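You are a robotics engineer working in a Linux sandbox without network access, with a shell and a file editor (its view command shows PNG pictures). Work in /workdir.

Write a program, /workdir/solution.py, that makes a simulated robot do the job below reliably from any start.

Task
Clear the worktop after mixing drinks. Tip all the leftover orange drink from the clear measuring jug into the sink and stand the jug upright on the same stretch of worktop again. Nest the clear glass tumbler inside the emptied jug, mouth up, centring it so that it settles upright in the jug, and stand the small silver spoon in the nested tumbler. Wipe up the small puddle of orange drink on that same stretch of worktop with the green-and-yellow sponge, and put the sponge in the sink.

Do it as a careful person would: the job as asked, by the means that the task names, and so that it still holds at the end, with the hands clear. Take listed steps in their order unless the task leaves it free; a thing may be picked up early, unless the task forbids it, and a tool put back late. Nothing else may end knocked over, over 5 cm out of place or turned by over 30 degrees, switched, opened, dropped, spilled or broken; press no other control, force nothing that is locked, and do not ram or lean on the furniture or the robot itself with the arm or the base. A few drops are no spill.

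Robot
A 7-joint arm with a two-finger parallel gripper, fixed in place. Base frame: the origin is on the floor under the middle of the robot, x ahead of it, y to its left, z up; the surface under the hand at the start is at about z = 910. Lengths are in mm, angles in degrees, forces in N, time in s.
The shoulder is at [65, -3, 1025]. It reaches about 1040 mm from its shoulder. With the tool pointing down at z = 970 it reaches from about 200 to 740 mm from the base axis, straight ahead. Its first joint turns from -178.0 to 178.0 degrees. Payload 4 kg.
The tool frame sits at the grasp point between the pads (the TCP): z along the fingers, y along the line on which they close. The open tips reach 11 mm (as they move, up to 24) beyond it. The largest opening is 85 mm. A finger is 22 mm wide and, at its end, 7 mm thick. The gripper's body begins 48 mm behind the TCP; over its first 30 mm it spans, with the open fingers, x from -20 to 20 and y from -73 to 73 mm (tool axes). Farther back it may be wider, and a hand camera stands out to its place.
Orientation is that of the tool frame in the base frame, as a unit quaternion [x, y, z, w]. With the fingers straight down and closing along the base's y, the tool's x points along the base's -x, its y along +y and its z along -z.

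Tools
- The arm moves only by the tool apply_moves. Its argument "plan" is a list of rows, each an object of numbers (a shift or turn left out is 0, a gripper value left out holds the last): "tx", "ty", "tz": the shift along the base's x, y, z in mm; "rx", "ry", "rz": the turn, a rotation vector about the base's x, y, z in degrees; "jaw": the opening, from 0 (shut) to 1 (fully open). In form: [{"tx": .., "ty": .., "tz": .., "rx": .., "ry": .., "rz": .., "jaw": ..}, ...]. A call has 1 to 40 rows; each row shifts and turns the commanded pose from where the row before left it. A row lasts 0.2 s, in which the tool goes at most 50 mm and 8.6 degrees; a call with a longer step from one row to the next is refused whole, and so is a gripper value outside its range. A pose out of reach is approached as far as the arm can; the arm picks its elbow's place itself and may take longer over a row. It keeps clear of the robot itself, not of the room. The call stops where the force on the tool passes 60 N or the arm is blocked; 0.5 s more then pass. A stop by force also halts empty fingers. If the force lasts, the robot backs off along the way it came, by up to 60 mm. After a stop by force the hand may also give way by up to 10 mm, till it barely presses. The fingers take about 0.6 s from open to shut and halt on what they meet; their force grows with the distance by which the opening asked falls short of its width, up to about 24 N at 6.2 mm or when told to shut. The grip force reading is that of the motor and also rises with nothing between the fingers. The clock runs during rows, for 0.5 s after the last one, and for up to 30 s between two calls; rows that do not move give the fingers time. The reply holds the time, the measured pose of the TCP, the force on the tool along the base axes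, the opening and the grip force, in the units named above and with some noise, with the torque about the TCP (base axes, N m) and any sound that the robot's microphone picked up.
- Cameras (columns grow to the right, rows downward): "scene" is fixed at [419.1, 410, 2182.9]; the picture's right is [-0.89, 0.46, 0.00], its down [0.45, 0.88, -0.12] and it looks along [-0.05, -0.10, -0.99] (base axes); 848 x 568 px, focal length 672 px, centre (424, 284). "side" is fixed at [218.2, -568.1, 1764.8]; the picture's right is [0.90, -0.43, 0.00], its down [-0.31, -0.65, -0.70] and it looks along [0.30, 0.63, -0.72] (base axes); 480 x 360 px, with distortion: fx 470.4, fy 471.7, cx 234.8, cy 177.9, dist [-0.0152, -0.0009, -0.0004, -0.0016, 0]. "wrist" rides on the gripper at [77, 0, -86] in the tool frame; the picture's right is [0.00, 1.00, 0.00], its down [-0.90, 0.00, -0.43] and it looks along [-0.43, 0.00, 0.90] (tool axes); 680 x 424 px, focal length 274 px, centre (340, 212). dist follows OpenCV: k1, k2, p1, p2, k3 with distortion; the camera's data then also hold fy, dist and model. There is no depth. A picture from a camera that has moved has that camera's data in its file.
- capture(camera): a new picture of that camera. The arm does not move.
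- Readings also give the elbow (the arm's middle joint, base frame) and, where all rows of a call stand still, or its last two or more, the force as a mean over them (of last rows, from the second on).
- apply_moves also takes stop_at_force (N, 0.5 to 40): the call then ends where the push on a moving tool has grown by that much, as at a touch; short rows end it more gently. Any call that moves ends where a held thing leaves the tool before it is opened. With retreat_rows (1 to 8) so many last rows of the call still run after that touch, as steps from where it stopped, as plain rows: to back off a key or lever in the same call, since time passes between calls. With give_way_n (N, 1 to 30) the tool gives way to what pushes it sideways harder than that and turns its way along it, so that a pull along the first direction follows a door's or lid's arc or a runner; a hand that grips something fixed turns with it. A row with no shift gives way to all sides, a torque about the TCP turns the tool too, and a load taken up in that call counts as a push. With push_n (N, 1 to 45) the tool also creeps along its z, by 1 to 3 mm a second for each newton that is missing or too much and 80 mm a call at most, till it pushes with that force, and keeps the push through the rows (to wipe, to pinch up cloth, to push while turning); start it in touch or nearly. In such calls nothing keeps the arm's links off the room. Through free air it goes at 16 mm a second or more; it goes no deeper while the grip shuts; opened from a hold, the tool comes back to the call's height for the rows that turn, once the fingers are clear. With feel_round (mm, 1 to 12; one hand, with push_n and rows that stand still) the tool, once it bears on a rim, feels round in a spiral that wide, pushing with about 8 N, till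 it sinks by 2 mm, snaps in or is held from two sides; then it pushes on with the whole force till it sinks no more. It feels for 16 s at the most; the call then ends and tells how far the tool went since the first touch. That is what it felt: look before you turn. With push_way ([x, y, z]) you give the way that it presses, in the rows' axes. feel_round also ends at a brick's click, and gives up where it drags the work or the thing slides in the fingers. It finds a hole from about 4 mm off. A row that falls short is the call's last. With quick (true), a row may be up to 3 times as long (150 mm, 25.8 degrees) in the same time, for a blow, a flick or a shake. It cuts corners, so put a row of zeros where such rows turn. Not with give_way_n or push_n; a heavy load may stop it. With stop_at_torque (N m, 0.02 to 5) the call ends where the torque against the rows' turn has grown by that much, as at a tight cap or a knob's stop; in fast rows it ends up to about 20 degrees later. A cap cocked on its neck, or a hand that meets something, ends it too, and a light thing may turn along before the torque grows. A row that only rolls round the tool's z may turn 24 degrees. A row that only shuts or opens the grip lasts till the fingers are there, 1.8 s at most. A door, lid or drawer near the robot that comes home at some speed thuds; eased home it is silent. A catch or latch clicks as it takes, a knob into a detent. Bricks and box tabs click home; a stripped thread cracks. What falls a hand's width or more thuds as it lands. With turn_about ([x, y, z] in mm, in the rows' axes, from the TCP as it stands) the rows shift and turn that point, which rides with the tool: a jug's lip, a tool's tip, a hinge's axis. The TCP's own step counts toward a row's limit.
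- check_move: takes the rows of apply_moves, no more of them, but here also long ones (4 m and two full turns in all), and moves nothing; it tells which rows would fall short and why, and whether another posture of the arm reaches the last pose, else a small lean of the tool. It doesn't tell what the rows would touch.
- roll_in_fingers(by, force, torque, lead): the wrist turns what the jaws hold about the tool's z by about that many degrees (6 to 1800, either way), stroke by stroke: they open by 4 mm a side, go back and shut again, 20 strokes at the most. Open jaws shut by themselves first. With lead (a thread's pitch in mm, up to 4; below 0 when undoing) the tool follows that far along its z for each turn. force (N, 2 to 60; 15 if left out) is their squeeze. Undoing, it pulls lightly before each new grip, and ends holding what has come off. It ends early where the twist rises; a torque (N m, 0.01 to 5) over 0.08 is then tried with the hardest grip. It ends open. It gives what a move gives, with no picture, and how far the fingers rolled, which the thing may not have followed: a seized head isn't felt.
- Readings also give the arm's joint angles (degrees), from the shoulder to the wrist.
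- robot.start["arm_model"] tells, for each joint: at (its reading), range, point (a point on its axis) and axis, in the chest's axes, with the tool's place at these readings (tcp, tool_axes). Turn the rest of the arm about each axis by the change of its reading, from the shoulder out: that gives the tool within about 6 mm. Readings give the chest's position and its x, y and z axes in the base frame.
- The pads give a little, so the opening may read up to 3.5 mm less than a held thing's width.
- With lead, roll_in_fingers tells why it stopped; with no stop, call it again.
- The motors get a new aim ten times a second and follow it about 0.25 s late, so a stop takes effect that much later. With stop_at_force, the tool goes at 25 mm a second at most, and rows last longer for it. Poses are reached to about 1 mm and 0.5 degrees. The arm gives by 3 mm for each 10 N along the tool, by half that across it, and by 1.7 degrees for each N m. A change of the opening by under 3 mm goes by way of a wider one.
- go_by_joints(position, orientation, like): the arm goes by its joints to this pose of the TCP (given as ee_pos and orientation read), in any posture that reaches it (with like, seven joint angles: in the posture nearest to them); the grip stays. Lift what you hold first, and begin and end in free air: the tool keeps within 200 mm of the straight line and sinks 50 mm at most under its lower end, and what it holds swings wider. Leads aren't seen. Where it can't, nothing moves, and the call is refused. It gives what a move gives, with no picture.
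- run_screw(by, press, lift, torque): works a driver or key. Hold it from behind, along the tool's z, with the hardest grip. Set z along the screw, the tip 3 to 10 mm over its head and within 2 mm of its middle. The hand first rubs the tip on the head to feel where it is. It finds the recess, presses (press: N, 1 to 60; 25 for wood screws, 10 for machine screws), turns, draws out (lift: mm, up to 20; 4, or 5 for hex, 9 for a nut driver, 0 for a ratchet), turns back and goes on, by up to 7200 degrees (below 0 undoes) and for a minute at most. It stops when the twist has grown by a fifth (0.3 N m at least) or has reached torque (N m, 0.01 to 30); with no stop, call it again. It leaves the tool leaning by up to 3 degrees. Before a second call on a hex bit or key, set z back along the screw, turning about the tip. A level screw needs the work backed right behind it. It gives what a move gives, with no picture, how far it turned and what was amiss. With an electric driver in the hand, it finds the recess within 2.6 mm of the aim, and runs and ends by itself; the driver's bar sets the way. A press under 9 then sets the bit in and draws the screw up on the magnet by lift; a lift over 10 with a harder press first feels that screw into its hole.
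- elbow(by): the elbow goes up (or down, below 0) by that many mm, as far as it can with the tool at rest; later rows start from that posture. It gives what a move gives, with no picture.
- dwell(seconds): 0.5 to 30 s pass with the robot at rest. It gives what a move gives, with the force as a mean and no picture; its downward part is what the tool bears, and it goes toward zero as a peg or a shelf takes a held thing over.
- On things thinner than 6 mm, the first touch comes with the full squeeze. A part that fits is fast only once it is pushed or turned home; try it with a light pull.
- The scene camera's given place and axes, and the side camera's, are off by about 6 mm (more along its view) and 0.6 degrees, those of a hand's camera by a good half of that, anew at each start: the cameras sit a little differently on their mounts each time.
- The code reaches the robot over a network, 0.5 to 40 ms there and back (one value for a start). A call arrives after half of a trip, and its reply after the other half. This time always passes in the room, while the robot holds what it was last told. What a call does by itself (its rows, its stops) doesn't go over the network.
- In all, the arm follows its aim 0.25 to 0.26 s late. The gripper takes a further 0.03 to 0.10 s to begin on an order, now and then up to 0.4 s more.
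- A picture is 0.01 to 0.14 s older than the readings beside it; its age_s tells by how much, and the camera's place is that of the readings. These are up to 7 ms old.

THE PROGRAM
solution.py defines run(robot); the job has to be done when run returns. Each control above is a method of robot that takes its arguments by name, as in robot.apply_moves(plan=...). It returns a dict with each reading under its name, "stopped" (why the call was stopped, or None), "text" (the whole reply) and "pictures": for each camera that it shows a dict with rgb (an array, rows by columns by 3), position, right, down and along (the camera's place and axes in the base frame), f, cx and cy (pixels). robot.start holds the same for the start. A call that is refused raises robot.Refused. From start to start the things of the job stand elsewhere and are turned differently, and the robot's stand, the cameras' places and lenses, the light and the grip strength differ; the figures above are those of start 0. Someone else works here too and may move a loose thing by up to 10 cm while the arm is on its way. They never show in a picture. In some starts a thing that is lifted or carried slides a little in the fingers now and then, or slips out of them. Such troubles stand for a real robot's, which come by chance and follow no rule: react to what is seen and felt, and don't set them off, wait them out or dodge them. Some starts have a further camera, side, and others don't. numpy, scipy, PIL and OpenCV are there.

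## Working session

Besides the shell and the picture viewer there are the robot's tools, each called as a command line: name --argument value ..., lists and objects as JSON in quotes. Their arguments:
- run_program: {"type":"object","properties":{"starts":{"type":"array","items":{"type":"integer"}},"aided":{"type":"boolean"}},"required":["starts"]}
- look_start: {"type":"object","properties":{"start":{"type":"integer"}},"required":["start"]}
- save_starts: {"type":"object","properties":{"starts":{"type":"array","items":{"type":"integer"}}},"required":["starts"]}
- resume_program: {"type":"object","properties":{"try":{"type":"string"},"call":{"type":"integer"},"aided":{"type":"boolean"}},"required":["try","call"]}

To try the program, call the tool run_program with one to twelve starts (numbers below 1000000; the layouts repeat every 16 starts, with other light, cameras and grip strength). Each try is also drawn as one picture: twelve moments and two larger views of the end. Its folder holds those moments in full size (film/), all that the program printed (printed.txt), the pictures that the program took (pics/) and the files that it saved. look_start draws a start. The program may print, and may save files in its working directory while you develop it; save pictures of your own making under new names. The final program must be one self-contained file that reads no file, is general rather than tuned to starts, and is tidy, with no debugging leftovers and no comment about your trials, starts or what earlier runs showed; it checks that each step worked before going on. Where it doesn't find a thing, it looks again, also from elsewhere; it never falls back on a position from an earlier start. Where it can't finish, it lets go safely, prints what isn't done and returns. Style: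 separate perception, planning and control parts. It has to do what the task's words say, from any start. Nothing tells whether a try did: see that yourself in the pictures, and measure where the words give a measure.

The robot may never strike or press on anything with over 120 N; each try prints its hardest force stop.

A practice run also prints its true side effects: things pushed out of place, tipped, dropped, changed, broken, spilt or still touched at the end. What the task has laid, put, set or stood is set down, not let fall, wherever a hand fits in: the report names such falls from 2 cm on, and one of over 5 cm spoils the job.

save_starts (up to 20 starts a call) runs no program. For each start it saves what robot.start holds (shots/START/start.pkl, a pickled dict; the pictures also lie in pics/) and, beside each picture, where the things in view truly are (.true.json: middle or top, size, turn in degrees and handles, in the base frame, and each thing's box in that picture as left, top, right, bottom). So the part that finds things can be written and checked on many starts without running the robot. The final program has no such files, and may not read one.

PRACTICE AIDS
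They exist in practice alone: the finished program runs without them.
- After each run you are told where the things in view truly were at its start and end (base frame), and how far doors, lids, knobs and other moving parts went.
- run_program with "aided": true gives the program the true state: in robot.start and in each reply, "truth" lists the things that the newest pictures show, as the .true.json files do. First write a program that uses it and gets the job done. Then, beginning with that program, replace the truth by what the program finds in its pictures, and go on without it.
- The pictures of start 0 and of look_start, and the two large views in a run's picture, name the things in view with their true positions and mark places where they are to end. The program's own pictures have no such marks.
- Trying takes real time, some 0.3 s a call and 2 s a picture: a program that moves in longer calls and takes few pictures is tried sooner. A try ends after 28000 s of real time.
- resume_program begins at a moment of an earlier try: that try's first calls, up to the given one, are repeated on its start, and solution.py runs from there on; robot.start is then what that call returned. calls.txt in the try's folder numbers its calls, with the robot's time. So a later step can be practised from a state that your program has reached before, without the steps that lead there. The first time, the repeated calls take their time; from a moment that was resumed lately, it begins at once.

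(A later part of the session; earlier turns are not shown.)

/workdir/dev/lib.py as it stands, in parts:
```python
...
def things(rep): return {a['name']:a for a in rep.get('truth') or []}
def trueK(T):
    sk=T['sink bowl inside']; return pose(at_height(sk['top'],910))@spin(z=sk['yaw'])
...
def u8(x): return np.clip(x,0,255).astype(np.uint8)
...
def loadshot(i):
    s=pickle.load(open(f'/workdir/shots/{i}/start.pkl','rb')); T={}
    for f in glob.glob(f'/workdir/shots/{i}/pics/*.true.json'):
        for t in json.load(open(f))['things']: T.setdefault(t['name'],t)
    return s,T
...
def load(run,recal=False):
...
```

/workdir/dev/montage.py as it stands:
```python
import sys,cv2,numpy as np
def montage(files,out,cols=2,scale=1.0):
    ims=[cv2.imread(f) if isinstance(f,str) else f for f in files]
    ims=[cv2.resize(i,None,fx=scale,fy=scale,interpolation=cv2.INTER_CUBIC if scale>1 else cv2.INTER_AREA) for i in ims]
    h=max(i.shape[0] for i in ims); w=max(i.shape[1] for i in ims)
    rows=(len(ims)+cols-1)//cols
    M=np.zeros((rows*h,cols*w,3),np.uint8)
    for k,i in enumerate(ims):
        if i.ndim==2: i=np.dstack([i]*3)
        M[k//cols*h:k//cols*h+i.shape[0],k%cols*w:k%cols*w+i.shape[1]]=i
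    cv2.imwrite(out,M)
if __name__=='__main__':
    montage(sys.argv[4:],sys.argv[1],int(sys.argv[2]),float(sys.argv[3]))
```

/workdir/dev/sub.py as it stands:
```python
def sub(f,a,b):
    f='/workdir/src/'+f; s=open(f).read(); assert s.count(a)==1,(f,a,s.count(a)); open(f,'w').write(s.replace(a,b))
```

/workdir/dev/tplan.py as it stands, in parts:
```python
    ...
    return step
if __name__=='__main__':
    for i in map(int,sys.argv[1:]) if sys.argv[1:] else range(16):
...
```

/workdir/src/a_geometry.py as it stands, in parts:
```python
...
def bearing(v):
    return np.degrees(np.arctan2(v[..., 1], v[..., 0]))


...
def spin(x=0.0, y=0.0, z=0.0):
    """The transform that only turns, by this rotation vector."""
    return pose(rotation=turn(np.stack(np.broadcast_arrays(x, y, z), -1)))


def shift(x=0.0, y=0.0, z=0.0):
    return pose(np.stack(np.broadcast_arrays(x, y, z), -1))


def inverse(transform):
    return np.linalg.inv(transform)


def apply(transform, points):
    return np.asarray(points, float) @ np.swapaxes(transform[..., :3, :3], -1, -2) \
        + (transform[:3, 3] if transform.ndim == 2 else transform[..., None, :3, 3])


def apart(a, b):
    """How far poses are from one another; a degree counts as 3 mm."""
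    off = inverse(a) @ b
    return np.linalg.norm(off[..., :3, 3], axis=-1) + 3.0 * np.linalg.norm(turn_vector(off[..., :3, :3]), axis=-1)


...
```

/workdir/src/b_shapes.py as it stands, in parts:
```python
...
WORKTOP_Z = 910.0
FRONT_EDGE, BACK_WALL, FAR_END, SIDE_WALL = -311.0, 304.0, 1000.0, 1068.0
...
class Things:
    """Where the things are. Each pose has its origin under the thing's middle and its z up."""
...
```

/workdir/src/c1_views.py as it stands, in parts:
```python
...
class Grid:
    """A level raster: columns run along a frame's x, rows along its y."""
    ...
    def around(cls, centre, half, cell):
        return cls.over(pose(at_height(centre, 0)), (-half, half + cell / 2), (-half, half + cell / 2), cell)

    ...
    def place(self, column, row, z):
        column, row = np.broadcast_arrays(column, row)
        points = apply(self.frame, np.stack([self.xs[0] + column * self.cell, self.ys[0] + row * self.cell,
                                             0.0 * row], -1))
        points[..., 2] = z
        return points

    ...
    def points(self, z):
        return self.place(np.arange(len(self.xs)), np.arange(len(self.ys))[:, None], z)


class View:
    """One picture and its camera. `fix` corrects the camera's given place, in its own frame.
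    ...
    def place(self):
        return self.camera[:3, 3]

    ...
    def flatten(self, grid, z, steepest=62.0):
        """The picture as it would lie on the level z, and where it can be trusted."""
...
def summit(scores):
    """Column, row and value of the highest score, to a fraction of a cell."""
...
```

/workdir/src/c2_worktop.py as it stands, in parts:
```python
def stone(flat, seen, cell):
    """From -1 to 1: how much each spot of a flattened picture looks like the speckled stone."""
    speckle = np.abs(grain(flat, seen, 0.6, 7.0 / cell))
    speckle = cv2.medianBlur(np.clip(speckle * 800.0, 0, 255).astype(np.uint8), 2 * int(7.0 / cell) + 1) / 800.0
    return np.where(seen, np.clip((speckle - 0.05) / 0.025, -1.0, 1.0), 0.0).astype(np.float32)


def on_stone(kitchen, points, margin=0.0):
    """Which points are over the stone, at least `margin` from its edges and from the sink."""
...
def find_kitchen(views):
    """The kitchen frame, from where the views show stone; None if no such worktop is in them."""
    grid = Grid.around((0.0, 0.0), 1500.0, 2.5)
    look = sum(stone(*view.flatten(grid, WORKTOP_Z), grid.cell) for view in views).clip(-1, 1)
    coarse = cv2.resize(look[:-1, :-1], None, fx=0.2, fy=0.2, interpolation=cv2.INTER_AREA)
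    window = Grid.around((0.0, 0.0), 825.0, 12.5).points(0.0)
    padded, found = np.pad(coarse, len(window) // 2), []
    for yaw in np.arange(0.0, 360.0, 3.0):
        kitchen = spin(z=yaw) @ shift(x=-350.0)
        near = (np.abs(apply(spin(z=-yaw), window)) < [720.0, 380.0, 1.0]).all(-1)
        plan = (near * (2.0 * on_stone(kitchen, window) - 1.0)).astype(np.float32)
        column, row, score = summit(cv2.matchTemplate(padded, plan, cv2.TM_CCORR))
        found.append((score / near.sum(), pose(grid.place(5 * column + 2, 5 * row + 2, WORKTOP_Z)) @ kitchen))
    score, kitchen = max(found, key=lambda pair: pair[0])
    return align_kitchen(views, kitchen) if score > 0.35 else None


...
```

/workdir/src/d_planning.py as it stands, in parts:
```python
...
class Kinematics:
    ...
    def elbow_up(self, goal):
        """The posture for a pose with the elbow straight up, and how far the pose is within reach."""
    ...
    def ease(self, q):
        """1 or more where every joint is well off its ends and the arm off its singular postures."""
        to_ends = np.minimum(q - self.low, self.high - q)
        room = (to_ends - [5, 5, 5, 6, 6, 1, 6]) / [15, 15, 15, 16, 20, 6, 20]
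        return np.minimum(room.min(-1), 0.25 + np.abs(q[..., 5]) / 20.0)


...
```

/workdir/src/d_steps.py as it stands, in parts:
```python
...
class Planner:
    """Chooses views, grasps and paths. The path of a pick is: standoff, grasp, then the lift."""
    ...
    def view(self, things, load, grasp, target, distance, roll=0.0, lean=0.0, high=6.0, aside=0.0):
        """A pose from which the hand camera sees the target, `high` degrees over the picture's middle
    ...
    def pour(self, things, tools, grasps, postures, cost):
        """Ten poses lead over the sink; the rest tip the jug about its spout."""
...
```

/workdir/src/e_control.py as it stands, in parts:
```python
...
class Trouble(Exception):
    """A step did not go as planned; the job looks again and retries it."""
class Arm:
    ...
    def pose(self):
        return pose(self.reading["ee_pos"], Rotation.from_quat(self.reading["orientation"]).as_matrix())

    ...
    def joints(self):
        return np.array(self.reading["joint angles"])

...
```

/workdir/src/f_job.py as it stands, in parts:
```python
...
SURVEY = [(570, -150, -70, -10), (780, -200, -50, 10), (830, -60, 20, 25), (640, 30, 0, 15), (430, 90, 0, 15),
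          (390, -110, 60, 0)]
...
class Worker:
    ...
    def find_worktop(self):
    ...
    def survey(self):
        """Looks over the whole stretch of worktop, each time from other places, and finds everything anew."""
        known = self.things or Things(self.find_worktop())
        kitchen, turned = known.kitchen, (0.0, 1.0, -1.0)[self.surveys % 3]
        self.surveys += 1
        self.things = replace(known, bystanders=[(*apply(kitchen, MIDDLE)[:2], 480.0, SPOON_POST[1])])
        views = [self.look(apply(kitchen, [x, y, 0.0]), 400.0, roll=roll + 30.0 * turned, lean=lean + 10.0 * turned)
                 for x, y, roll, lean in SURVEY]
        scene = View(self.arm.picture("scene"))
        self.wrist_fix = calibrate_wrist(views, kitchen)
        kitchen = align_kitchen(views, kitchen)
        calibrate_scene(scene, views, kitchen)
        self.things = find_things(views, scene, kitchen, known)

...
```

```bash
cd /workdir; cat src/c3_outlines.py src/c4_checks.py
```

```text
def lines(flat, seen, cell):
    """Thin bright lines: their strength, and its parts along twice their direction."""
    grey = blur_where(log_grey(flat), seen, 1.1 / cell)
    xx, xy, yy = (-cv2.Sobel(grey, cv2.CV_32F, *order, ksize=3) for order in ((2, 0), (1, 1), (0, 2)))
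    return levelled(np.dstack([0.5 * (xx + yy), xx - yy, 2 * xy]), seen, cell, 0.02)


def streaks(flat, seen, cell):
    """Fine lines, bright or dark, in the channels of `lines`."""
    x, y = (cv2.Sobel(blur(log_grey(flat), 0.6), cv2.CV_32F, *order, ksize=3) for order in ((1, 0), (0, 1)))
    xx, xy, yy = (blur(product, 0.8 / cell) for product in (x * x, x * y, y * y))
    return np.dstack([0.0 * x, xx - yy, 2 * xy]) * (shrink(seen, 2) / (xx + yy + 0.02))[..., None]


def glass_rim(flat, seen, cell):
    """Dark lines, with glints on them or not."""
    return 0.75 * streaks(flat, seen, cell) - 0.8 * lines(flat, seen, cell)


def contours(flat, seen, cell):
    """Steps in any colour and either way, in the channels of `lines`."""
    smooth = np.log(blur(flat, 1.1 / cell) + 12.0)
    x, y = (cv2.Sobel(smooth, cv2.CV_32F, *order, ksize=3) for order in ((1, 0), (0, 1)))
    xx, xy, yy = (product.mean(-1) for product in (x * x, x * y, y * y))
    cue = np.dstack([0.0 * xx, xx - yy, 2 * xy]) / np.sqrt(xx + yy + 1e-6)[..., None]
    return levelled(cue, np.ones_like(seen), cell, 0.05) * seen[..., None]


def edges(image, seen, cell):
    """Steps up to something brighter."""
    smooth = blur_where(image, seen, 1.1 / cell)
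    return levelled(np.dstack([cv2.Sobel(smooth, cv2.CV_32F, *order, ksize=3) for order in ((1, 0), (0, 1))]),
                    seen, cell, 0.1)


def levelled(cue, seen, cell, floor):
    """Evens a cue out, so that glare counts no more than a faint but clear line."""
    power = (cue ** 2).sum(-1)
    scale = np.sqrt(0.5 * power + 0.5 * blur_where(power, seen, 5.0 / cell) + floor ** 2)
    return cue * (shrink(seen, 2) / scale)[..., None]


def greenness(flat):
    return np.log(flat[..., 1] + 8.0) - np.log(np.maximum(flat[..., 0], flat[..., 2]) + 8.0)


def silver_edges(flat, seen, cell):
    """Steps up to something bright that is not wood."""
    green = greenness(blur(flat, 1.2 / cell))
    wood = opened(green < np.median(green[seen]) - 0.08, round(3.0 / cell)) if seen.any() else seen
    return edges(np.log(flat[..., 1] + 12.0) + 2.0 * greenness(flat), seen, cell) * ~grown(wood, round(5.0 / cell))[..., None]


@dataclass
class Outline:
    """A closed curve on a thing, and the cue by which it shows. It looks the same again after a
    turn by `period`, and is tried in turns of `step`."""
    points: np.ndarray
    cue: callable
    step: float = 1.0
    period: float = 1.0
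    weights: np.ndarray = 1.0


def resampled(corners, spacing=2.0):
    corners = np.concatenate([corners, corners[:1]])
    run = np.concatenate([[0.0], np.cumsum(np.linalg.norm(np.diff(corners, axis=0), axis=1))])
    marks = np.linspace(0.0, run[-1], int(run[-1] / spacing), endpoint=False)
    return np.column_stack([np.interp(marks, run, column) for column in corners.T])


def mirrored(half):
    half = np.array(half, float)
    return resampled(np.concatenate([half, half[::-1][1:-1] * [1, -1, 1]]))


def rim(height, angles, radii):
    around = np.arange(0.0, 181.0, 2.0)
    return mirrored(np.interp(around, angles, radii)[:, None] * heading(around) + height * UP)


OUTLINES = {
    "jug": Outline(rim(JUG_HEIGHT - 0.5, [0, 4, 8, 12, 16, 20, 24, 28, 36, 45],
                       [70.7, 69.4, 66.9, 64.7, 62.9, 61.6, 60.5, 59.7, 59.1, 58.8]),
                   lines, 12.0, 360.0),
    "tumbler": Outline(rim(TUMBLER_HEIGHT - 0.5, [0], [38.4]), glass_rim),
    "spoon": Outline(mirrored([(94.5, 0, 13), (93, 6, 13), (88, 12, 13), (80, 16.5, 13), (71, 19, 13), (62, 19.7, 13),
                               (53, 18.5, 13), (45, 15, 13), (39, 9.5, 13), (35, 4.5, 13), (27, 3.5, 13.5),
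                               (0, 3.8, 11.5), (-26, 4.6, 7.5), (-57, 5.6, 4), (-89, 6, 2), (-93, 4, 2), (-94.5, 0, 2)]),
                     silver_edges, 3.0, 360.0),
    "sponge": Outline(mirrored(np.array([(1, 0, 1), (1, 0.85, 1), (0.9, 1, 1), (-0.9, 1, 1), (-1, 0.85, 1), (-1, 0, 1)])
                               * SPONGE_SIZE * [0.5, 0.5, 1.0]),
                      lambda flat, *rest: edges(np.clip(greenness(flat), 0.05, 0.4) * 2.0, *rest), 6.0, 180.0)}

SPOON_EDGE = OUTLINES["spoon"].points

# What shows of a thing in the fingers: outline, mm to a pixel, weight.
IN_HAND = {"jug": [(OUTLINES["jug"], 0.6, 1.0),
                   (Outline(rim(8.0, [0], [48.5]), lambda flat, *rest: -edges(log_grey(flat), *rest)), 0.45, 0.5)],
           "tumbler": [(Outline(rim(TUMBLER_HEIGHT - 0.5, [0], [38.9]), glass_rim), 0.35, 1.0),
                       (Outline(rim(TUMBLER_FLOOR, [0], [32.5]), streaks), 0.6, 1.0)],
           "spoon": [(Outline(SPOON_EDGE, contours, weights=np.where(np.abs(SPOON_EDGE[:, 0] + 27.5) > 60.5, 1.0, 0.25)),
                      0.8, 1.0)]}


@dataclass
class Layer:
    """A cue over a raster, where the raster can be trusted, and how points in the room fall on it."""
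    cue: np.ndarray
    seen: np.ndarray
    project: callable


def picture_layer(view, outline, cell):
    """The cue in the picture itself, whose pixels are about `cell` wide on the thing."""
    return Layer(outline.cue(view.rgb, view.clear > 0, cell), shrink(view.clear, 2).astype(np.float32), view.project)


def flat_layer(view, outline, grid, z, where=True):
    flat, seen = view.flatten(grid, z)
    seen &= where

    def project(points):
        rays = points - view.place
        return grid.index(view.place + rays * (z - view.place[2]) / np.minimum(rays[..., 2:], -1.0))

    return Layer(outline.cue(flat, seen, grid.cell), shrink(seen, 2).astype(np.float32), project)


def wanted(cells, channels):
    """What a cue's channels should be along a closed curve: for edges two, for lines three."""
    along = np.roll(cells, -1, -2) - np.roll(cells, 1, -2)
    clockwise = (cells[..., 0] * along[..., 1]).sum(-1)[..., None] < 0
    y, x = np.moveaxis(along, -1, 0) * np.where(clockwise, -1.0, 1.0) / (np.linalg.norm(along, axis=-1) + 1e-6)
    return np.stack([-x, y] if channels == 2 else [0.9 + 0 * x, 0.9 * (x * x - y * y), -1.8 * x * y], -1)


def likeness(outline, layers, poses):
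    """By how many standard deviations the outline matches better than by chance, in each pose."""
    weights = np.broadcast_to(outline.weights, len(outline.points)).astype(np.float32)
    points, match, seen = apply(poses, outline.points), 0.0, 0.3 * weights @ weights
    for layer in layers:
        cells = layer.project(points).astype(np.float32)
        match = match + (sample(layer.cue, cells, 0.0) * wanted(cells, layer.cue.shape[-1])).sum(-1) @ weights
        seen = seen + sample(layer.seen, cells, 0.0) @ weights ** 2
    return match / np.sqrt(0.5 * seen)


def sweep(outline, layers, grid, level, count):
    """The best few poses on a level, apart from one another, out of all on the raster."""
    side = int(np.abs(outline.points[:, :2]).max() * 1.2 / grid.cell) + 1
    cue = sum(layer.cue for layer in layers) / np.sqrt(sum(layer.seen for layer in layers) + 0.3)[..., None]
    best, yaws = np.full(cue.shape[:2], -np.inf, np.float32), np.zeros(cue.shape[:2])
    cue = np.pad(cue, ((side, side), (side, side), (0, 0)))
    for yaw in np.arange(0.0, outline.period, outline.step):
        cells = apply(spin(z=yaw), outline.points)[:, :2] / grid.cell + side
        kernel = np.zeros((2 * side + 1, 2 * side + 1, cue.shape[-1]), np.float32)
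        kernel[tuple(np.rint(cells).astype(int).T[::-1])] = wanted(cells, cue.shape[-1])
        scores = cv2.matchTemplate(cue, kernel, cv2.TM_CCORR)
        yaws[scores > best], best = yaw, np.maximum(scores, best)
    for _ in range(count):
        row, column = np.unravel_index(np.argmax(best), best.shape)
        yield pose(grid.place(column, row, level)) @ spin(z=yaws[row, column])
        cv2.circle(best, (int(column), int(row)), 10, -1e9, -1)


def find(name, views, kitchen, centre, half, expected=None, raised=0.0):
    """The pose and the score of the best match for an upright thing within about `half` of a point.
    A match at the expected pose is preferred to one elsewhere that is only a little better."""
    outline, level = OUTLINES[name], kitchen[2, 3] + raised
    grid, z = Grid.around(centre, half + 60.0, 1.2), level + outline.points[:, 2].mean()
    where = on_stone(kitchen, grid.points(z), 3.0) if name == "spoon" else True
    layers = [flat_layer(view, outline, grid, z, where) for view in views]
    twist = outline.step / 3.0 if outline.period > outline.step else 0.0

    def polish(start):
        return climb(lambda poses: likeness(outline, layers, poses), start, [1.2, 1.2, 0, 0, 0, twist])

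    found, score = max(map(polish, sweep(outline, layers, grid, level, 5)), key=lambda result: result[1])
    if expected is None:
        return found, score
    yaw = bearing(expected[:3, 0])
    near, near_score = polish(pose(at_height(expected[:3, 3], level)) @ spin(z=yaw))
    if near_score > score - 2.5 and apart(near, found) > 25.0 or near_score >= score:
        return near, near_score
    return found @ spin(z=outline.period * np.round((yaw - bearing(found[:3, 0])) / outline.period)), score


def find_in_hand(name, view, tool, grasp):
    """How a thing sits in the fingers now, which it may have slid and turned between; and the score."""
    if name == "spoon":
        view = copy(view)
        view.correct(view.fix, margin=1)
    pinch = shift(z=fingertip(view.opening) - 5.0)
    pads = tool @ pinch
    parts = [(outline, [picture_layer(view, outline, cell)], weight) for outline, cell, weight in IN_HAND[name]]

    def score(poses):
        slid = inverse(pads) @ poses @ grasp @ pinch
        doubt = np.linalg.norm(slid[..., :3, 3] * [1, 3, 12 if name == "spoon" else 1], axis=-1) \
            + np.linalg.norm(turn_vector(slid[..., :3, :3]) * [2, 1, 2], axis=-1)
        return sum(weight * likeness(outline, layers, poses) for outline, layers, weight in parts) - doubt / 25.0

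    x, z, angle = combinations(np.arange(-16.0, 17.0, 2.0), np.arange(-6.0, 23.0, 2.0), np.arange(-30.0, 31.0, 2.0))
    slides, thing = pads @ shift(x, 0.0, z) @ spin(y=angle), inverse(grasp @ pinch)
    starts = [pads, *slides[np.argsort(-score(slides @ thing))[:8]]]
    held, best = max((climb(score, start, np.ones(6), thing, reach=1, rounds=6, shrinking=1.25)
                      for start in starts), key=lambda result: result[1])
    return inverse(held) @ tool, best


# The least score that proves a thing: in the survey's views, and in one view from close by.
SURE_IN_SURVEY = {"jug": 18.0, "tumbler": 14.0, "spoon": 22.0, "sponge": 15.0}
SURE_IN_ONE_VIEW = {"jug": 10.5, "tumbler": 11.0, "spoon": 17.0, "sponge": 10.0}
SURE_WHERE_EXPECTED = 7.0
# For a thing in the fingers: the least score, and the least change of its hold that the camera can tell.
SURE_IN_HAND = {"jug": (7.0, 20.0), "tumbler": (7.0, 12.0), "spoon": (5.3, 20.0)}


def find_things(views, scene, kitchen, known):
    """All that the survey's views show; what they don't show is None. A puddle stays where it is known to be."""
    things = Things(kitchen, puddle=known.puddle, puddle_radius=known.puddle_radius)
    for name, least in SURE_IN_SURVEY.items():
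        place, score = find(name, views, kitchen, apply(kitchen, MIDDLE), 380.0)
        if score > least:
            setattr(things, name, place)
    if things.jug is not None and (things.tumbler is None or np.linalg.norm((things.tumbler - things.jug)[:2, 3]) < 30.0):
        things.tumbler, things.nested = None, find_nested(views, things)
        things.spoon_stands = things.nested is not None and things.spoon is None and spoon_stands(views, things)
    if things.puddle is None:
        things.puddle, things.puddle_radius = find_puddle(views, things)
    things.bystanders = find_bystanders([*views, scene], things)
    return things


def find_again(name, view, things):
    """The pose of a thing near where it was, from one view; or None."""
    expected = getattr(things, name)
    place, score = find(name, [view], things.kitchen, expected[:3, 3], 120.0, expected)
    unmoved = np.linalg.norm((place - expected)[:2, 3]) < 8.0 and abs(wrap(bearing(place[:3, 0]) - bearing(expected[:3, 0]))) < 10.0
    if score < (SURE_WHERE_EXPECTED if unmoved else SURE_IN_ONE_VIEW[name]):
        return None
    # One view tells little of how the jug is turned.
    return pose(place[:3, 3], expected[:3, :3]) if unmoved and name == "jug" else place


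def changed_hold(name, view, tool, grasp):
    """The new grasp, if the view shows that the thing has slid in the fingers; or None."""
    if name not in SURE_IN_HAND:
        return None
    (found, score), (least_score, least_change) = find_in_hand(name, view, tool, grasp), SURE_IN_HAND[name]
    return found if score > least_score and apart(inverse(found), inverse(grasp)) > least_change else None


def find_nested(views, things):
    """Where in the jug's frame the tumbler stands upright on the jug's floor, or None."""
    place, score = find("tumbler", views, things.kitchen, things.jug[:3, 3], 20.0, raised=JUG_FLOOR)
    nested = inverse(things.jug) @ place
    return nested if score > SURE_IN_ONE_VIEW["tumbler"] and np.hypot(*nested[:2, 3]) < 20.0 else None


def drink_left(view, jug):
    """How much redder the jug's floor is than its walls."""
    ring = heading(np.arange(0, 360, 6.0))
    redness = np.where(view.clear > 0, -greenness(blur(view.rgb, 1.5)), np.nan)
    floor, walls = (sample(redness, view.project(apply(jug, np.concatenate([r * ring + z * UP for r, z in rings]))))
                    for rings in ([(r, 6.0) for r in (15, 25, 33, 40)], [(53.0, 50.0), (55.0, 80.0)]))
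    return np.nanpercentile(floor, 75) - np.nanmedian(walls)


def standing_spoon(views, things):
    """The score of the best match for a spoon's handle that leans out of the nested tumbler."""
    handle = Outline(SPOON_EDGE[SPOON_EDGE[:, 0] < 30.0], streaks)
    layers = [picture_layer(view, handle, 0.8) for view in views]
    yaw, lean, aside, roll = combinations(np.arange(0, 360, 3.0), np.arange(20.0, 36.0, 3.0), [-8.0, 0.0, 8.0], [0.0, 90.0, 180.0])
    poses = things.jug @ things.nested @ shift(z=TUMBLER_FLOOR) @ spin(z=yaw) @ shift(20.0, aside) \
        @ spin(y=90.0 - lean) @ spin(x=roll) @ shift(-SPOON_LENGTH / 2, 0.0, -8.0)
    return likeness(handle, layers, poses).max()


def spoon_stands(views, things):
    return standing_spoon(views, things) > 6.0


def sponge_in_sink(view, kitchen):
    return find("sponge", [view], kitchen, kitchen[:3, 3], 200.0, raised=-SINK_DEPTH)[1] > SURE_IN_ONE_VIEW["sponge"]


def puddle_left(views, things):
    """The most that any spot of the puddle's place is more amber than the stone round it, in all views."""
    grid = Grid.around(things.puddle[:3, 3], things.puddle_radius + 35.0, 2.0)
    points = grid.points(things.level)
    out = np.linalg.norm(points - things.puddle[:3, 3], axis=-1) - things.puddle_radius
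    free = on_stone(things.kitchen, points, 4.0) & ~footprints(things, grid, 8.0)
    tinges = []
    for view in views:
        flat, seen = view.flatten(grid, things.level)
        amber, around = tints(flat, stone_colour(view, things.kitchen))[1], seen & free & (out > 3.0)
        tinges.append(np.where(seen, amber - (np.median(amber[around]) if around.any() else 0.0), np.nan))
    tinge = np.nan_to_num(np.fmin.reduce(tinges)) * (free & (out < 10.0))
    return blur(tinge.astype(np.float32), 2.5).max()
```

View /workdir/runs/015_start53/pics/000_scene.png

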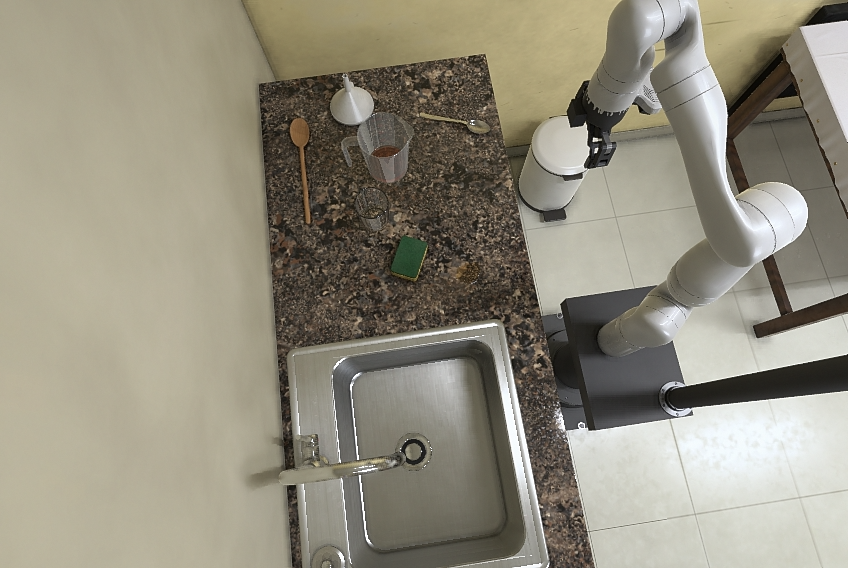

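```bash
cd /workdir; cat > dev/s1.py <<'E'
from lib import *
for n in (51,52,53):
    L=pickle.load(open(sorted(glob.glob(f'/workdir/runs/*start{n}/log.pkl'))[-1],'rb'))
    T={}
    for e in L[:4]: T={**T,**things(e[2])}
    Kt=trueK(T); v=View(L[1][2]['pictures']['scene']); K=find_kitchen([v])
    print(n,'true',Kt[:3,3],bearing(Kt[:3,0]),'found',K[:3,3],bearing(K[:3,0]))
    grid = Grid.around((0.0, 0.0), 1500.0, 2.5)
    look=stone(*v.flatten(grid, WORKTOP_Z), grid.cell)
    cv2.imwrite(f'/workdir/view/st{n}.png',np.hstack([cv2.resize(u8(look*127+128)[::-1],None,fx=.5,fy=.5)]))
E
cd dev; timeout 200 python3 s1.py
```

```text
51 true [543. 250. 910.] -89.99999999999999 found [559.6 253.9 910. ] -89.36666666666666
52 true [543. 200. 910.] -89.99999999999999 found [  551.9 -1053.9   910. ] 90.42
53 true [593. 200. 910.] -89.99999999999999 found [1256.1 -493.2  910. ] 179.875
```

```bash
cd /workdir/dev; cat > s2.py <<'E'
from lib import *
ims=[]
for n in (51,52,53):
    ims.append(cv2.imread(f'/workdir/view/st{n}.png'))
montage(ims,'/workdir/view/st.png',3,0.9)
for i in range(16):
    s,T=loadshot(i); Kt=trueK(T); print(i,Kt[:2,3],round(bearing(Kt[:3,0])),s['pictures']['scene']['position'])
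E
timeout 100 python3 s2.py
```

```text
0 [242. 596.] -45 [ 419.1  410.  2182.9]
1 [242. 667.] -45 [ 573.   217.4 2177.4]
2 [207. 631.] -45 [ 460.3  519.4 2173.8]
3 [543. 250.] -90 [ 599.6  141.  2158.9]
4 [543. 200.] -90 [ 709.9   90.2 2135.9]
5 [593. 200.] -90 [ 471.    -5.  2184.3]
6 [278. 632.] -45 [ 762.7   34.4 2123. ]
7 [643. 250.] -90 [ 553.5 -364.4 2178.2]
8 [313. 596.] -45 [ 630.8  346.1 2187.2]
9 [242. 596.] -45 [ 804.8  188.9 2141. ]
10 [278. 561.] -45 [ 520.9  560.7 2155.6]
11 [543. 200.] -90 [ 273.5  134.6 2122.4]
12 [593. 250.] -90 [ 770.2   73.5 2148.2]
13 [242. 596.] -45 [ 834.8  236.1 2134.7]
14 [278. 631.] -45 [ 855.   147.3 2126.3]
15 [593. 200.] -90 [ 735.8 -454.4 2144.1]
```

View /workdir/view/st.png

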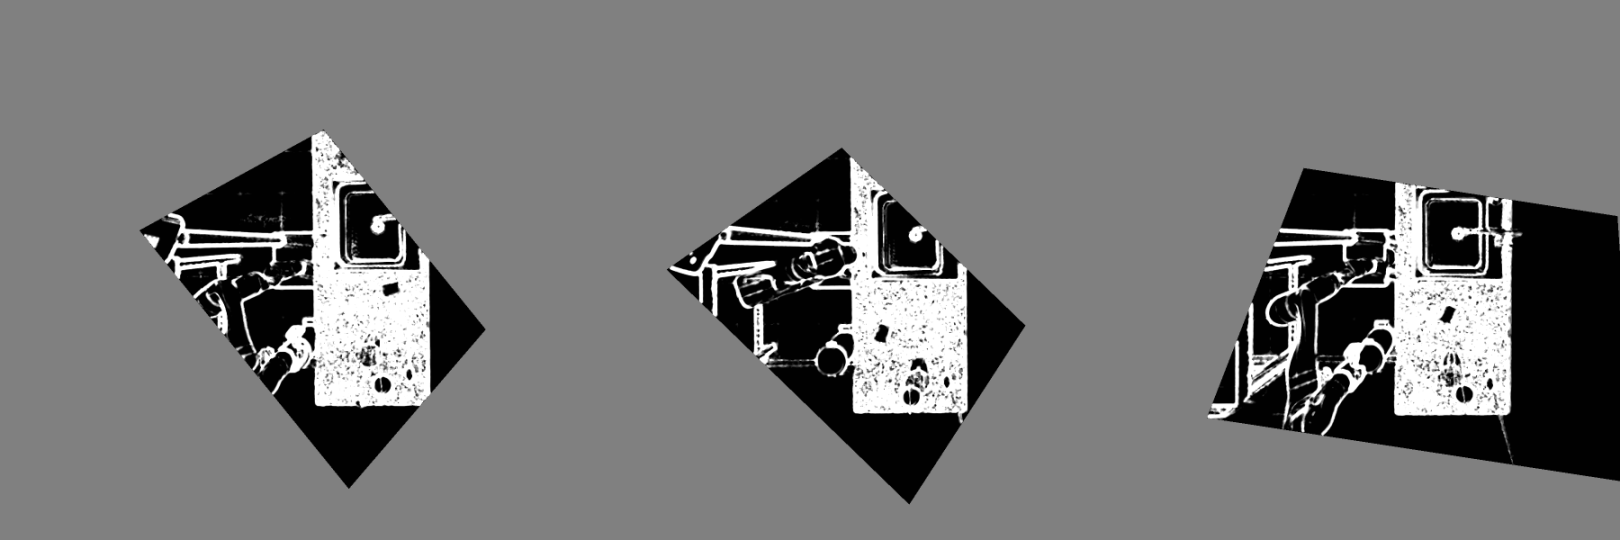

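```bash
cd /workdir/dev; cat > s3.py <<'E'
from lib import *
def cands(views,prior=True,op=True):
    grid = Grid.around((0.0, 0.0), 1500.0, 2.5)
    look = sum(stone(*view.flatten(grid, WORKTOP_Z), grid.cell) for view in views).clip(-1, 1)
    coarse = cv2.resize(look[:-1, :-1], None, fx=0.2, fy=0.2, interpolation=cv2.INTER_AREA)
    if op: coarse=cv2.morphologyEx(cv2.medianBlur(coarse,3),cv2.MORPH_OPEN,np.ones((4,4),np.uint8)) if op==2 else cv2.medianBlur(coarse,5)
    window = Grid.around((0.0, 0.0), 900.0, 12.5).points(0.0)
    padded, found = np.pad(coarse, len(window) // 2), []
    centres=grid.place(5*np.arange(len(coarse))+2,5*np.arange(len(coarse))[:,None]+2,0.)
    for yaw in np.arange(0.0, 360.0, 3.0):
        kitchen = spin(z=yaw) @ shift(x=-350.0)
        near = (np.abs(apply(spin(z=-yaw), window)) < [750.0, 420.0, 1.0]).all(-1)
        plan = (near * (2.0 * on_stone(kitchen, window) - 1.0)).astype(np.float32)
        sc=cv2.matchTemplate(padded, plan, cv2.TM_CCORR)
        if prior:
            x,y,_=np.moveaxis(apply(inverse(kitchen),-centres),-1,0)
            sc=np.where((y<FRONT_EDGE)&(np.hypot(x,y)<1000)&(x<FAR_END),sc,0)
        column, row, score = summit(sc)
        found.append((score / near.sum(), pose(grid.place(5 * column + 2, 5 * row + 2, WORKTOP_Z)) @ kitchen))
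    return found
pics=[]
if not os.path.exists('/tmp/scenes.pkl'):
    for i in range(16):
        s,T=loadshot(i); pics.append((f's{i}',s['pictures']['scene'],trueK(T)))
    for d in sorted(glob.glob('/workdir/runs/*/log.pkl')):
        try:
            L=pickle.load(open(d,'rb')); T={}
            for e in L[:6]: T={**T,**things(e[-1])}
            n=d.split('/')[-2].split('_')[1]
            if n in [p[0] for p in pics]: continue
            pics.append((n,L[0][-1]['pictures']['scene'],trueK(T)))
        except Exception as e: print(d,'skip',repr(e)[:40])
    pickle.dump(pics,open('/tmp/scenes.pkl','wb'))
pics=pickle.load(open('/tmp/scenes.pkl','rb'))
if __name__=='__main__':
  for n,p,Kt in pics:
    v=View(p); out=[]
    for prior,op in ((False,1),(True,1)):
        f=cands([v],prior,op); good=[s for s,K in f if apart(K,Kt)<90]; bad=[s for s,K in f if apart(K,Kt)>200]
        out.append('%.2f/%.2f'%(max(good,default=0),max(bad)))
    print(n,out,flush=True)
E
timeout 560 python3 s3.py | column -c 200
```

```text
bash: column: command not found
Traceback (most recent call last):
  File "/workdir/dev/s3.py", line 41, in <module>
    print(n,out,flush=True)
    ~~~~~^^^^^^^^^^^^^^^^^^
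BrokenPipeError: [Errno 32] Broken pipe
Exception ignored on flushing sys.stdout:
BrokenPipeError: [Errno 32] Broken pipe
```

```bash
cd /workdir/dev; timeout 560 python3 s3.py | tr -d "[]'," | paste - - - -
```

```text
s0 0.63/0.46 0.63/0.41	s1 0.72/0.55 0.72/0.51	s2 0.62/0.48 0.62/0.40	s3 0.56/0.50 0.56/0.40
s4 0.58/0.46 0.58/0.37	s5 0.65/0.53 0.65/0.43	s6 0.69/0.52 0.69/0.49	s7 0.70/0.57 0.70/0.49
s8 0.64/0.55 0.64/0.42	s9 0.56/0.45 0.56/0.40	s10 0.57/0.43 0.57/0.39	s11 0.60/0.50 0.60/0.44
s12 0.56/0.42 0.56/0.35	s13 0.51/0.41 0.51/0.34	s14 0.61/0.47 0.61/0.42	s15 0.52/0.43 0.52/0.35
start0 0.63/0.46 0.63/0.41	start9 0.56/0.45 0.56/0.40	start12 0.56/0.42 0.56/0.35	start16 0.60/0.44 0.60/0.39
start17 0.56/0.51 0.56/0.42	start20 0.69/0.56 0.69/0.48	start22 0.70/0.56 0.70/0.49	start24 0.64/0.56 0.64/0.44
start31 0.68/0.57 0.68/0.48	start100 0.64/0.48 0.64/0.42	start101 0.58/0.47 0.58/0.35	start102 0.72/0.50 0.72/0.48
start103 0.65/0.52 0.65/0.46	start104 0.60/0.44 0.60/0.39	start106 0.73/0.51 0.73/0.49	start107 0.64/0.53 0.64/0.45
start109 0.58/0.49 0.58/0.43	start110 0.57/0.47 0.57/0.37	start111 0.56/0.45 0.56/0.40	start98 0.57/0.44 0.57/0.37
start99 0.71/0.61 0.71/0.48	start32 0.58/0.45 0.58/0.36	start34 0.70/0.57 0.70/0.52	start35 0.67/0.54 0.67/0.46
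start36 0.61/0.49 0.61/0.41	start37 0.65/0.55 0.65/0.45	start38 0.62/0.48 0.62/0.40	start39 0.60/0.48 0.60/0.44
start40 0.70/0.51 0.70/0.51	start41 0.62/0.49 0.62/0.42	start42 0.66/0.56 0.66/0.45	start43 0.56/0.45 0.56/0.38
start44 0.71/0.55 0.71/0.48	start45 0.61/0.49 0.61/0.44	start46 0.69/0.54 0.69/0.49	start47 0.67/0.57 0.67/0.49
start48 0.68/0.53 0.68/0.45	start49 0.61/0.55 0.61/0.49	start50 0.71/0.59 0.71/0.48	start51 0.55/0.49 0.55/0.37
start52 0.57/0.55 0.57/0.36	start53 0.60/0.57 0.60/0.46	start54 0.69/0.54 0.69/0.48	start55 0.72/0.58 0.72/0.51
start56 0.61/0.45 0.61/0.40	start57 0.64/0.48 0.64/0.45	start58 0.60/0.50 0.60/0.41	
```

```bash
cd /workdir; python3 - <<'E'
import sys; sys.path.insert(0,'dev')
from sub import sub
sub('src/c1_views.py','''    coarse = cv2.resize(look[:-1, :-1], None, fx=0.2, fy=0.2, interpolation=cv2.INTER_AREA)
    window = Grid.around((0.0, 0.0), 825.0, 12.5).points(0.0)
    padded, found = np.pad(coarse, len(window) // 2), []
    for yaw in np.arange(0.0, 360.0, 3.0):
        kitchen = spin(z=yaw) @ shift(x=-350.0)
        near = (np.abs(apply(spin(z=-yaw), window)) < [720.0, 380.0, 1.0]).all(-1)
        plan = (near * (2.0 * on_stone(kitchen, window) - 1.0)).astype(np.float32)
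        column, row, score = summit(cv2.matchTemplate(padded, plan, cv2.TM_CCORR))
        found.append''','''    coarse = cv2.medianBlur(cv2.resize(look[:-1, :-1], None, fx=0.2, fy=0.2, interpolation=cv2.INTER_AREA), 5)
    window = Grid.around((0.0, 0.0), 900.0, 12.5).points(0.0)
    padded, centres, found = np.pad(coarse, len(window) // 2), grid.points(0.0)[2::5, 2::5], []
    for yaw in np.arange(0.0, 360.0, 3.0):
        kitchen = spin(z=yaw) @ shift(x=-350.0)
        near = (np.abs(apply(spin(z=-yaw), window)) < [750.0, 420.0, 1.0]).all(-1)
        plan = (near * (2.0 * on_stone(kitchen, window) - 1.0)).astype(np.float32)
        robot = apply(inverse(kitchen), -centres)
        in_front = (robot[..., 1] < FRONT_EDGE) & (np.linalg.norm(robot, axis=-1) < 1000.0)
        column, row, score = summit(cv2.matchTemplate(padded, plan, cv2.TM_CCORR) * in_front)
        found.append''')
sub('src/c1_views.py','''"""The kitchen frame, from where the views show stone; None if no such worktop is in them."""''','''"""The kitchen frame, from where the views show stone; None if they show no worktop that the robot stands at."""''')
sub('src/f_job.py','''        known = self.things or Things(self.find_worktop())
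''','''        proven = self.things is not None and self.things.puddle is not None
        known = self.things if proven else Things(self.find_worktop())
''')
sub('src/f_job.py','''        views = [self.look(apply(kitchen, [x, y, 0.0]), 400.0, roll=roll + 30.0 * turned, lean=lean + 10.0 * turned)
                 for x, y, roll, lean in SURVEY]
''','''        views = []
        for x, y, roll, lean in SURVEY:
            with suppress(NoPlan):
                views.append(self.look(apply(kitchen, [x, y, 0.0]), 400.0, roll=roll + 30.0 * turned, lean=lean + 10.0 * turned))
        if len(views) < 4:
            raise Trouble("the hand camera cannot get over the worktop")
''')
E
cd dev; cat > s4.py <<'E'
from lib import *
pics=pickle.load(open('/tmp/scenes.pkl','rb')); t=time.time(); out=[]
for n,p,Kt in pics[::2]+pics[-8:-4]:
    K=find_kitchen([View(p)]); out.append('%s:%.0f'%(n,apart(K,Kt)))
print(*out, (time.time()-t)/len(out))
E
timeout 300 python3 s4.py; sed -n 44,52p ../runs/015_start51/dev.txt | cut -c1-200; cat x/spy.py
```

```text
s0:8 s2:6 s4:12 s6:18 s8:23 s10:6 s12:23 s14:16 start0:8 start12:23 start17:11 start22:12 start31:10 start101:19 start103:5 start106:20 start109:23 start111:19 start99:12 start34:13 start36:14 start38:10 start40:7 start42:19 start44:13 start46:15 start48:7 start50:12 start52:1793 start54:14 start56:10 start58:3 start51:19 start52:1793 start53:1230 start54:14 0.6372898552152846
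   HELD jug true centre in tool [-4.1 42.4 64.6] thought [-4.8 42.9 65.2] tilt 1 w 5.7
   # find_in_hand jug score 13.8 apart 20.0 centre [-7.6 45.5 65.7] turn [-2.3 -3.1  0.4] t2.8
!!! Trouble: nothing within reach
33 clear_hand/put/go 90.8 [462.8, -127.9, 1085.9] F [0.5, -0.7, -1.9] w 5.7 28.9 q [-44, 13, -16, 87, -14, 77, 88] 
34 clear_hand/put/snap wrist
   HELD jug true centre in tool [-3.2 42.4 64.3] thought [-7.6 45.5 65.7] tilt 3 w 5.7
   # find_in_hand jug score 15.3 apart 11.7 centre [-5.5 45.7 65.1] turn [ 1.4  1.8 -0.7] t2.7
35 clear_hand/put/lower/feel 95.1 [465.1, -128.4, 1056.2] F [0.1, -0.1, -3.1] w 5.7 28.6 q [-43, 14, -16, 91, -14, 72, 89] 
36 clear_hand/put/lower/feel 96.9 [464.5, -127.6, 1047.5] F [0.4, 0.8, -2.8] w 5.7 28.3 q [-43, 15, -16, 93, -14, 70, 89] stopped in row 6: the force on the tool changed by as much as was aske


# ---------------------------------------------------------------- development only
import pickle,time,traceback,sys
np.set_printoptions(precision=1,suppress=True,linewidth=200)
_out=[None]
def LOG(*a): print(*a,file=_out[0],flush=True)
NAMES={'jug':'measuring jug','tumbler':'tumbler','spoon':'spoon','sponge':'sponge'}
CENTRE={'jug':[-14.3,0,72.5],'tumbler':[0,0,46],'spoon':[0,0,9],'sponge':[0,0,15.5]}
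def _tag():
    skip={'f','_tag','command','picture','follow','run','do','attempt','<module>','<listcomp>','w','_run'}
    return '/'.join(fr.name for fr in traceback.extract_stack() if fr.filename==_tag.__code__.co_filename and fr.name not in skip)
class Spy:
    def __init__(s,r): s.r=r; s.start=r.start; s.Refused=r.Refused; s.log=[('start',{},r.start)]; s.T={}; s.note(r.start); s.job=None
    def note(s,rep):
        for a in rep.get('truth') or []:
            o=s.T.get(a['name']); s.T[a['name']]=a
            if o and a['name'] in NAMES.values() and getattr(s,'job',None) and NAMES.get(s.job.arm.held)!=a['name'] and np.linalg.norm(np.subtract(o['centre'],a['centre']))>5:
                LOG('   MOVED',a['name'],o['centre'],'->',a['centre'],'yaw',o.get('yaw'),a.get('yaw'),'tilt',a.get('tilt'))
    def __getattr__(s,n):
        def f(**k):
            t=time.time(); rep=getattr(s.r,n)(**k); arm=s.job.arm; tag=_tag()
            s.log.append((n,dict(k,tag=tag,held=arm.held,grasp=arm.grasp.copy(),fix=s.job.wrist_fix,things=s.job.things and dict(vars(s.job.things))),rep)); s.note(rep)
            if 'ee_pos' in rep:
                snd=[l[:150] for l in rep['text'].split('\n') if 'sound' in l.lower() or 'heard' in l.lower()]
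                LOG(len(s.log)-1,tag,rep['clock'],rep['ee_pos'],'F',rep['contact_force'],'w',rep['grip_width'],rep['grasp_force'],'q',[round(a) for a in rep['joint angles']],(rep['stopped'] or '')[:70],*snd)
            else:
                LOG(len(s.log)-1,tag,k['camera'])
                t=[a for a in rep.get('truth') or [] if a['name']==NAMES.get(arm.held)]
                if t: LOG('   HELD',arm.held,'true centre in tool',apply(inverse(arm.pose),t[0]['centre']),'thought',apply(inverse(arm.grasp),CENTRE[arm.held]),'tilt',t[0].get('tilt'),'w',arm.opening)
            return rep
        return f
def _wrap(name,say):
    f=globals()[name]
    def w(*a,**k):
        t=time.process_time(); r=f(*a,**k)
        try: LOG('   #',name,say(r,*a,**k),'t%.1f'%(time.process_time()-t))
        except Exception as e: LOG('   #',name,'?',repr(e))
        return r
    globals()[name]=w
def _find(r,name,views,*a,**k):
    t=_spy.T.get(NAMES[name]); e=''
    if t: e='err %s yaw %.0f'%((apply(r[0],CENTRE[name])-t['centre']),wrap(2*(bearing(r[0][:3,0])-t.get('yaw',0)))/2)
    return '%s n%d score %.1f at %s %s'%(name,len(views),r[1],r[0][:2,3],e)
def _hand(r,name,view,tool,grasp):
    d=inverse(r[0])@grasp
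    return '%s score %.1f apart %.1f centre %s turn %s'%(name,r[1],apart(inverse(r[0]),inverse(grasp)),apply(inverse(r[0]),CENTRE[name]),turn_vector(d[:3,:3]))
_run=run
class DevJob(Job):
    extra=set()
    def wipe_puddle(self):
        if 'wipe' in self.extra and self.things.puddle is not None:
            self.extra.discard('wipe'); self.take('sponge')
            views=[self.look(self.things.puddle[:3,3],260.0,high=16.0,aside=aside,lean=lean) for aside,lean in((30.,0.),(-30.,10.))]
            puddle_left([view.without(hull("sponge",view.tool@inverse(self.arm.grasp)),9) for view in views],self.things)
        Job.wipe_puddle(self)
    def stand_spoon(self):
        if 'spoon' in self.extra and self.things.nested is not None:
            self.extra.discard('spoon'); standing_spoon([self.look(self.things.jug[:3,3]+100.0*UP,270.0,lean=lean) for lean in(35.,0.)],self.things)
        Job.stand_spoon(self)
def run(robot):
    global _spy
    _out[0]=open('dev.txt','w'); _spy=Spy(robot); job=_spy.job=DevJob(_spy); job.extra=set(EXTRA); t0=time.time()
    _wrap('find',_find); _wrap('find_in_hand',_hand)
    for n in('drink_left','standing_spoon'): _wrap(n,lambda r,*a:'%.3f'%r)
    _wrap('puddle_left',lambda r,*a:'%.3f'%r); _wrap('find_puddle',lambda r,v,th:r[0] is not None and (apply(inverse(th.kitchen),r[0][:3,3]),round(r[1])))
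    _wrap('find_bystanders',lambda r,v,th:(len(r),max(b[3] for b in r)))
    _wrap('calibrate_wrist',lambda r,*a:(r[:3,3],turn_vector(r[:3,:3])))
    real=print
    def both(*a,**k):
        real(*a,**k)
        if not k: LOG('!!!',*a)
    globals()['print']=both
    try: print('undone',job.do(),'clock',job.arm.reading['clock'],'real %.0f'%(time.time()-t0))
    except Exception: print(traceback.format_exc()[-1200:])
    finally: pickle.dump(_spy.log,open('log.pkl','wb'))
EXTRA=()Traceback (most recent call last):
  File "<stdin>", line 3, in <module>
  File "/workdir/dev/sub.py", line 2, in sub
    f='/workdir/src/'+f; s=open(f).read(); assert s.count(a)==1,(f,a,s.count(a)); open(f,'w').write(s.replace(a,b))
                           ~~~~^^^
FileNotFoundError: [Errno 2] No such file or directory: '/workdir/src/src/c1_views.py'
```

```bash
cd /workdir; python3 - <<'E'
import sys; sys.path.insert(0,'dev')
from sub import sub
sub('c1_views.py','''    coarse = cv2.resize(look[:-1, :-1], None, fx=0.2, fy=0.2, interpolation=cv2.INTER_AREA)
    window = Grid.around((0.0, 0.0), 825.0, 12.5).points(0.0)
    padded, found = np.pad(coarse, len(window) // 2), []
    for yaw in np.arange(0.0, 360.0, 3.0):
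        kitchen = spin(z=yaw) @ shift(x=-350.0)
        near = (np.abs(apply(spin(z=-yaw), window)) < [720.0, 380.0, 1.0]).all(-1)
        plan = (near * (2.0 * on_stone(kitchen, window) - 1.0)).astype(np.float32)
        column, row, score = summit(cv2.matchTemplate(padded, plan, cv2.TM_CCORR))
        found.append''','''    coarse = cv2.medianBlur(cv2.resize(look[:-1, :-1], None, fx=0.2, fy=0.2, interpolation=cv2.INTER_AREA), 5)
    window = Grid.around((0.0, 0.0), 900.0, 12.5).points(0.0)
    padded, centres, found = np.pad(coarse, len(window) // 2), grid.points(0.0)[2::5, 2::5], []
    for yaw in np.arange(0.0, 360.0, 3.0):
        kitchen = spin(z=yaw) @ shift(x=-350.0)
        near = (np.abs(apply(spin(z=-yaw), window)) < [750.0, 420.0, 1.0]).all(-1)
        plan = (near * (2.0 * on_stone(kitchen, window) - 1.0)).astype(np.float32)
        robot = apply(inverse(kitchen), -centres)
        in_front = (robot[..., 1] < FRONT_EDGE) & (np.linalg.norm(robot, axis=-1) < 1000.0)
        column, row, score = summit(cv2.matchTemplate(padded, plan, cv2.TM_CCORR) * in_front)
        found.append''')
sub('c1_views.py','''"""The kitchen frame, from where the views show stone; None if no such worktop is in them."""''','''"""The kitchen frame, from where the views show stone; None if they show no worktop that the robot stands at."""''')
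sub('f_job.py','''        known = self.things or Things(self.find_worktop())
''','''        proven = self.things is not None and self.things.puddle is not None
        known = self.things if proven else Things(self.find_worktop())
''')
sub('f_job.py','''        views = [self.look(apply(kitchen, [x, y, 0.0]), 400.0, roll=roll + 30.0 * turned, lean=lean + 10.0 * turned)
                 for x, y, roll, lean in SURVEY]
''','''        views = []
        for x, y, roll, lean in SURVEY:
            with suppress(NoPlan):
                views.append(self.look(apply(kitchen, [x, y, 0.0]), 400.0, roll=roll + 30.0 * turned, lean=lean + 10.0 * turned))
        if len(views) < 4:
            raise Trouble("the hand camera cannot get over the worktop")
''')
E
cd dev; timeout 300 python3 s4.py
cat > s5.py <<'E'
from lib import *
L=pickle.load(open('/workdir/runs/015_start51/log.pkl','rb'))
P=Planner(L[0][2])
def P_(r): return pose(r['ee_pos'],Rotation.from_quat(r['orientation']).as_matrix())
th=Things(**L[31][1]['things'])
g0=L[31][1]['grasp']; g1=L[33][1]['grasp']
for i,g in ((29,g0),(31,g0),(31,g1)):
    r=L[i][2]
    try:
        pl=P.pour(th,P_(r)[None],g[None],np.array(r['joint angles'])[None],np.zeros(1)); print(i,pl.badness); print(pl.joints.round()[[0,9,11,13,15,17]]); print(P.kinematics.elbow_up(pl.path)[1], P.kinematics.ease(P.kinematics.elbow_up(pl.path)[0]))
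    except NoPlan as e: print(i,e)
E
timeout 100 python3 s5.py
```

```text
s0:8 s2:6 s4:12 s6:18 s8:23 s10:6 s12:23 s14:16 start0:8 start12:23 start17:11 start22:12 start31:10 start101:19 start103:5 start106:20 start109:23 start111:19 start99:12 start34:13 start36:14 start38:10 start40:7 start42:19 start44:13 start46:15 start48:7 start50:12 start52:1793 start54:14 start56:10 start58:3 start51:19 start52:1793 start53:1230 start54:14 0.6180749270651076
29 0.4314669424614357
[[-26.  28.  -1.  50.   7.  88.  -9.]
 [ 21.  20. -37.  66.  15.  83.   3.]
 [-10.  13. -46.  89. -21.  58.  29.]
 [-34.  23. -56. 108. -56.  50.  70.]
 [-43.  48. -61. 116. -69.  54.  96.]
 [-45.  72. -60. 117. -71.  64. 109.]]
[ 66.3 103.8 133.4 154.6 167.6 172.4 169.7 159.7 143.1 120.2 162.  208.4 255.9 299.6 330.8 341.9 347.  345.4] [ 2.6  3.4  3.9  3.9  3.7  3.6  3.7  3.8  4.1  3.7  3.7  3.1  2.4  1.9  1.5  1.4  1.3 -0. ]
31 0.3145567639719676
[[ 22.  20. -38.  66.  15.  83.   3.]
 [ 21.  20. -38.  66.  15.  83.   3.]
 [-10.  13. -46.  89. -21.  58.  29.]
 [-34.  23. -57. 108. -56.  50.  70.]
 [-44.  48. -61. 116. -69.  53.  96.]
 [-45.  73. -60. 117. -71.  63. 109.]]
[119.1 119.1 119.2 119.3 119.4 119.4 119.5 119.6 119.7 119.7 161.7 208.3 256.  299.9 331.2 342.4 347.5 345.9] [ 3.7  3.7  3.7  3.7  3.7  3.7  3.7  3.7  3.7  3.7  3.7  3.1  2.4  1.9  1.5  1.4  1.3 -0. ]
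31 nothing within reachTraceback (most recent call last):
  File "<stdin>", line 3, in <module>
  File "/workdir/dev/sub.py", line 2, in sub
    f='/workdir/src/'+f; s=open(f).read(); assert s.count(a)==1,(f,a,s.count(a)); open(f,'w').write(s.replace(a,b))
                                                  ^^^^^^^^^^^^^
AssertionError: ('/workdir/src/c1_views.py', '    coarse = cv2.resize(look[:-1, :-1], None, fx=0.2, fy=0.2, interpolation=cv2.INTER_AREA)\n    window = Grid.around((0.0, 0.0), 825.0, 12.5).points(0.0)\n    padded, found = np.pad(coarse, len(window) // 2), []\n    for yaw in np.arange(0.0, 360.0, 3.0):\n        kitchen = spin(z=yaw) @ shift(x=-350.0)\n        near = (np.abs(apply(spin(z=-yaw), window)) < [720.0, 380.0, 1.0]).all(-1)\n        plan = (near * (2.0 * on_stone(kitchen, window) - 1.0)).astype(np.float32)\n        column, row, score = summit(cv2.matchTemplate(padded, plan, cv2.TM_CCORR))\n        found.append', 0)
```

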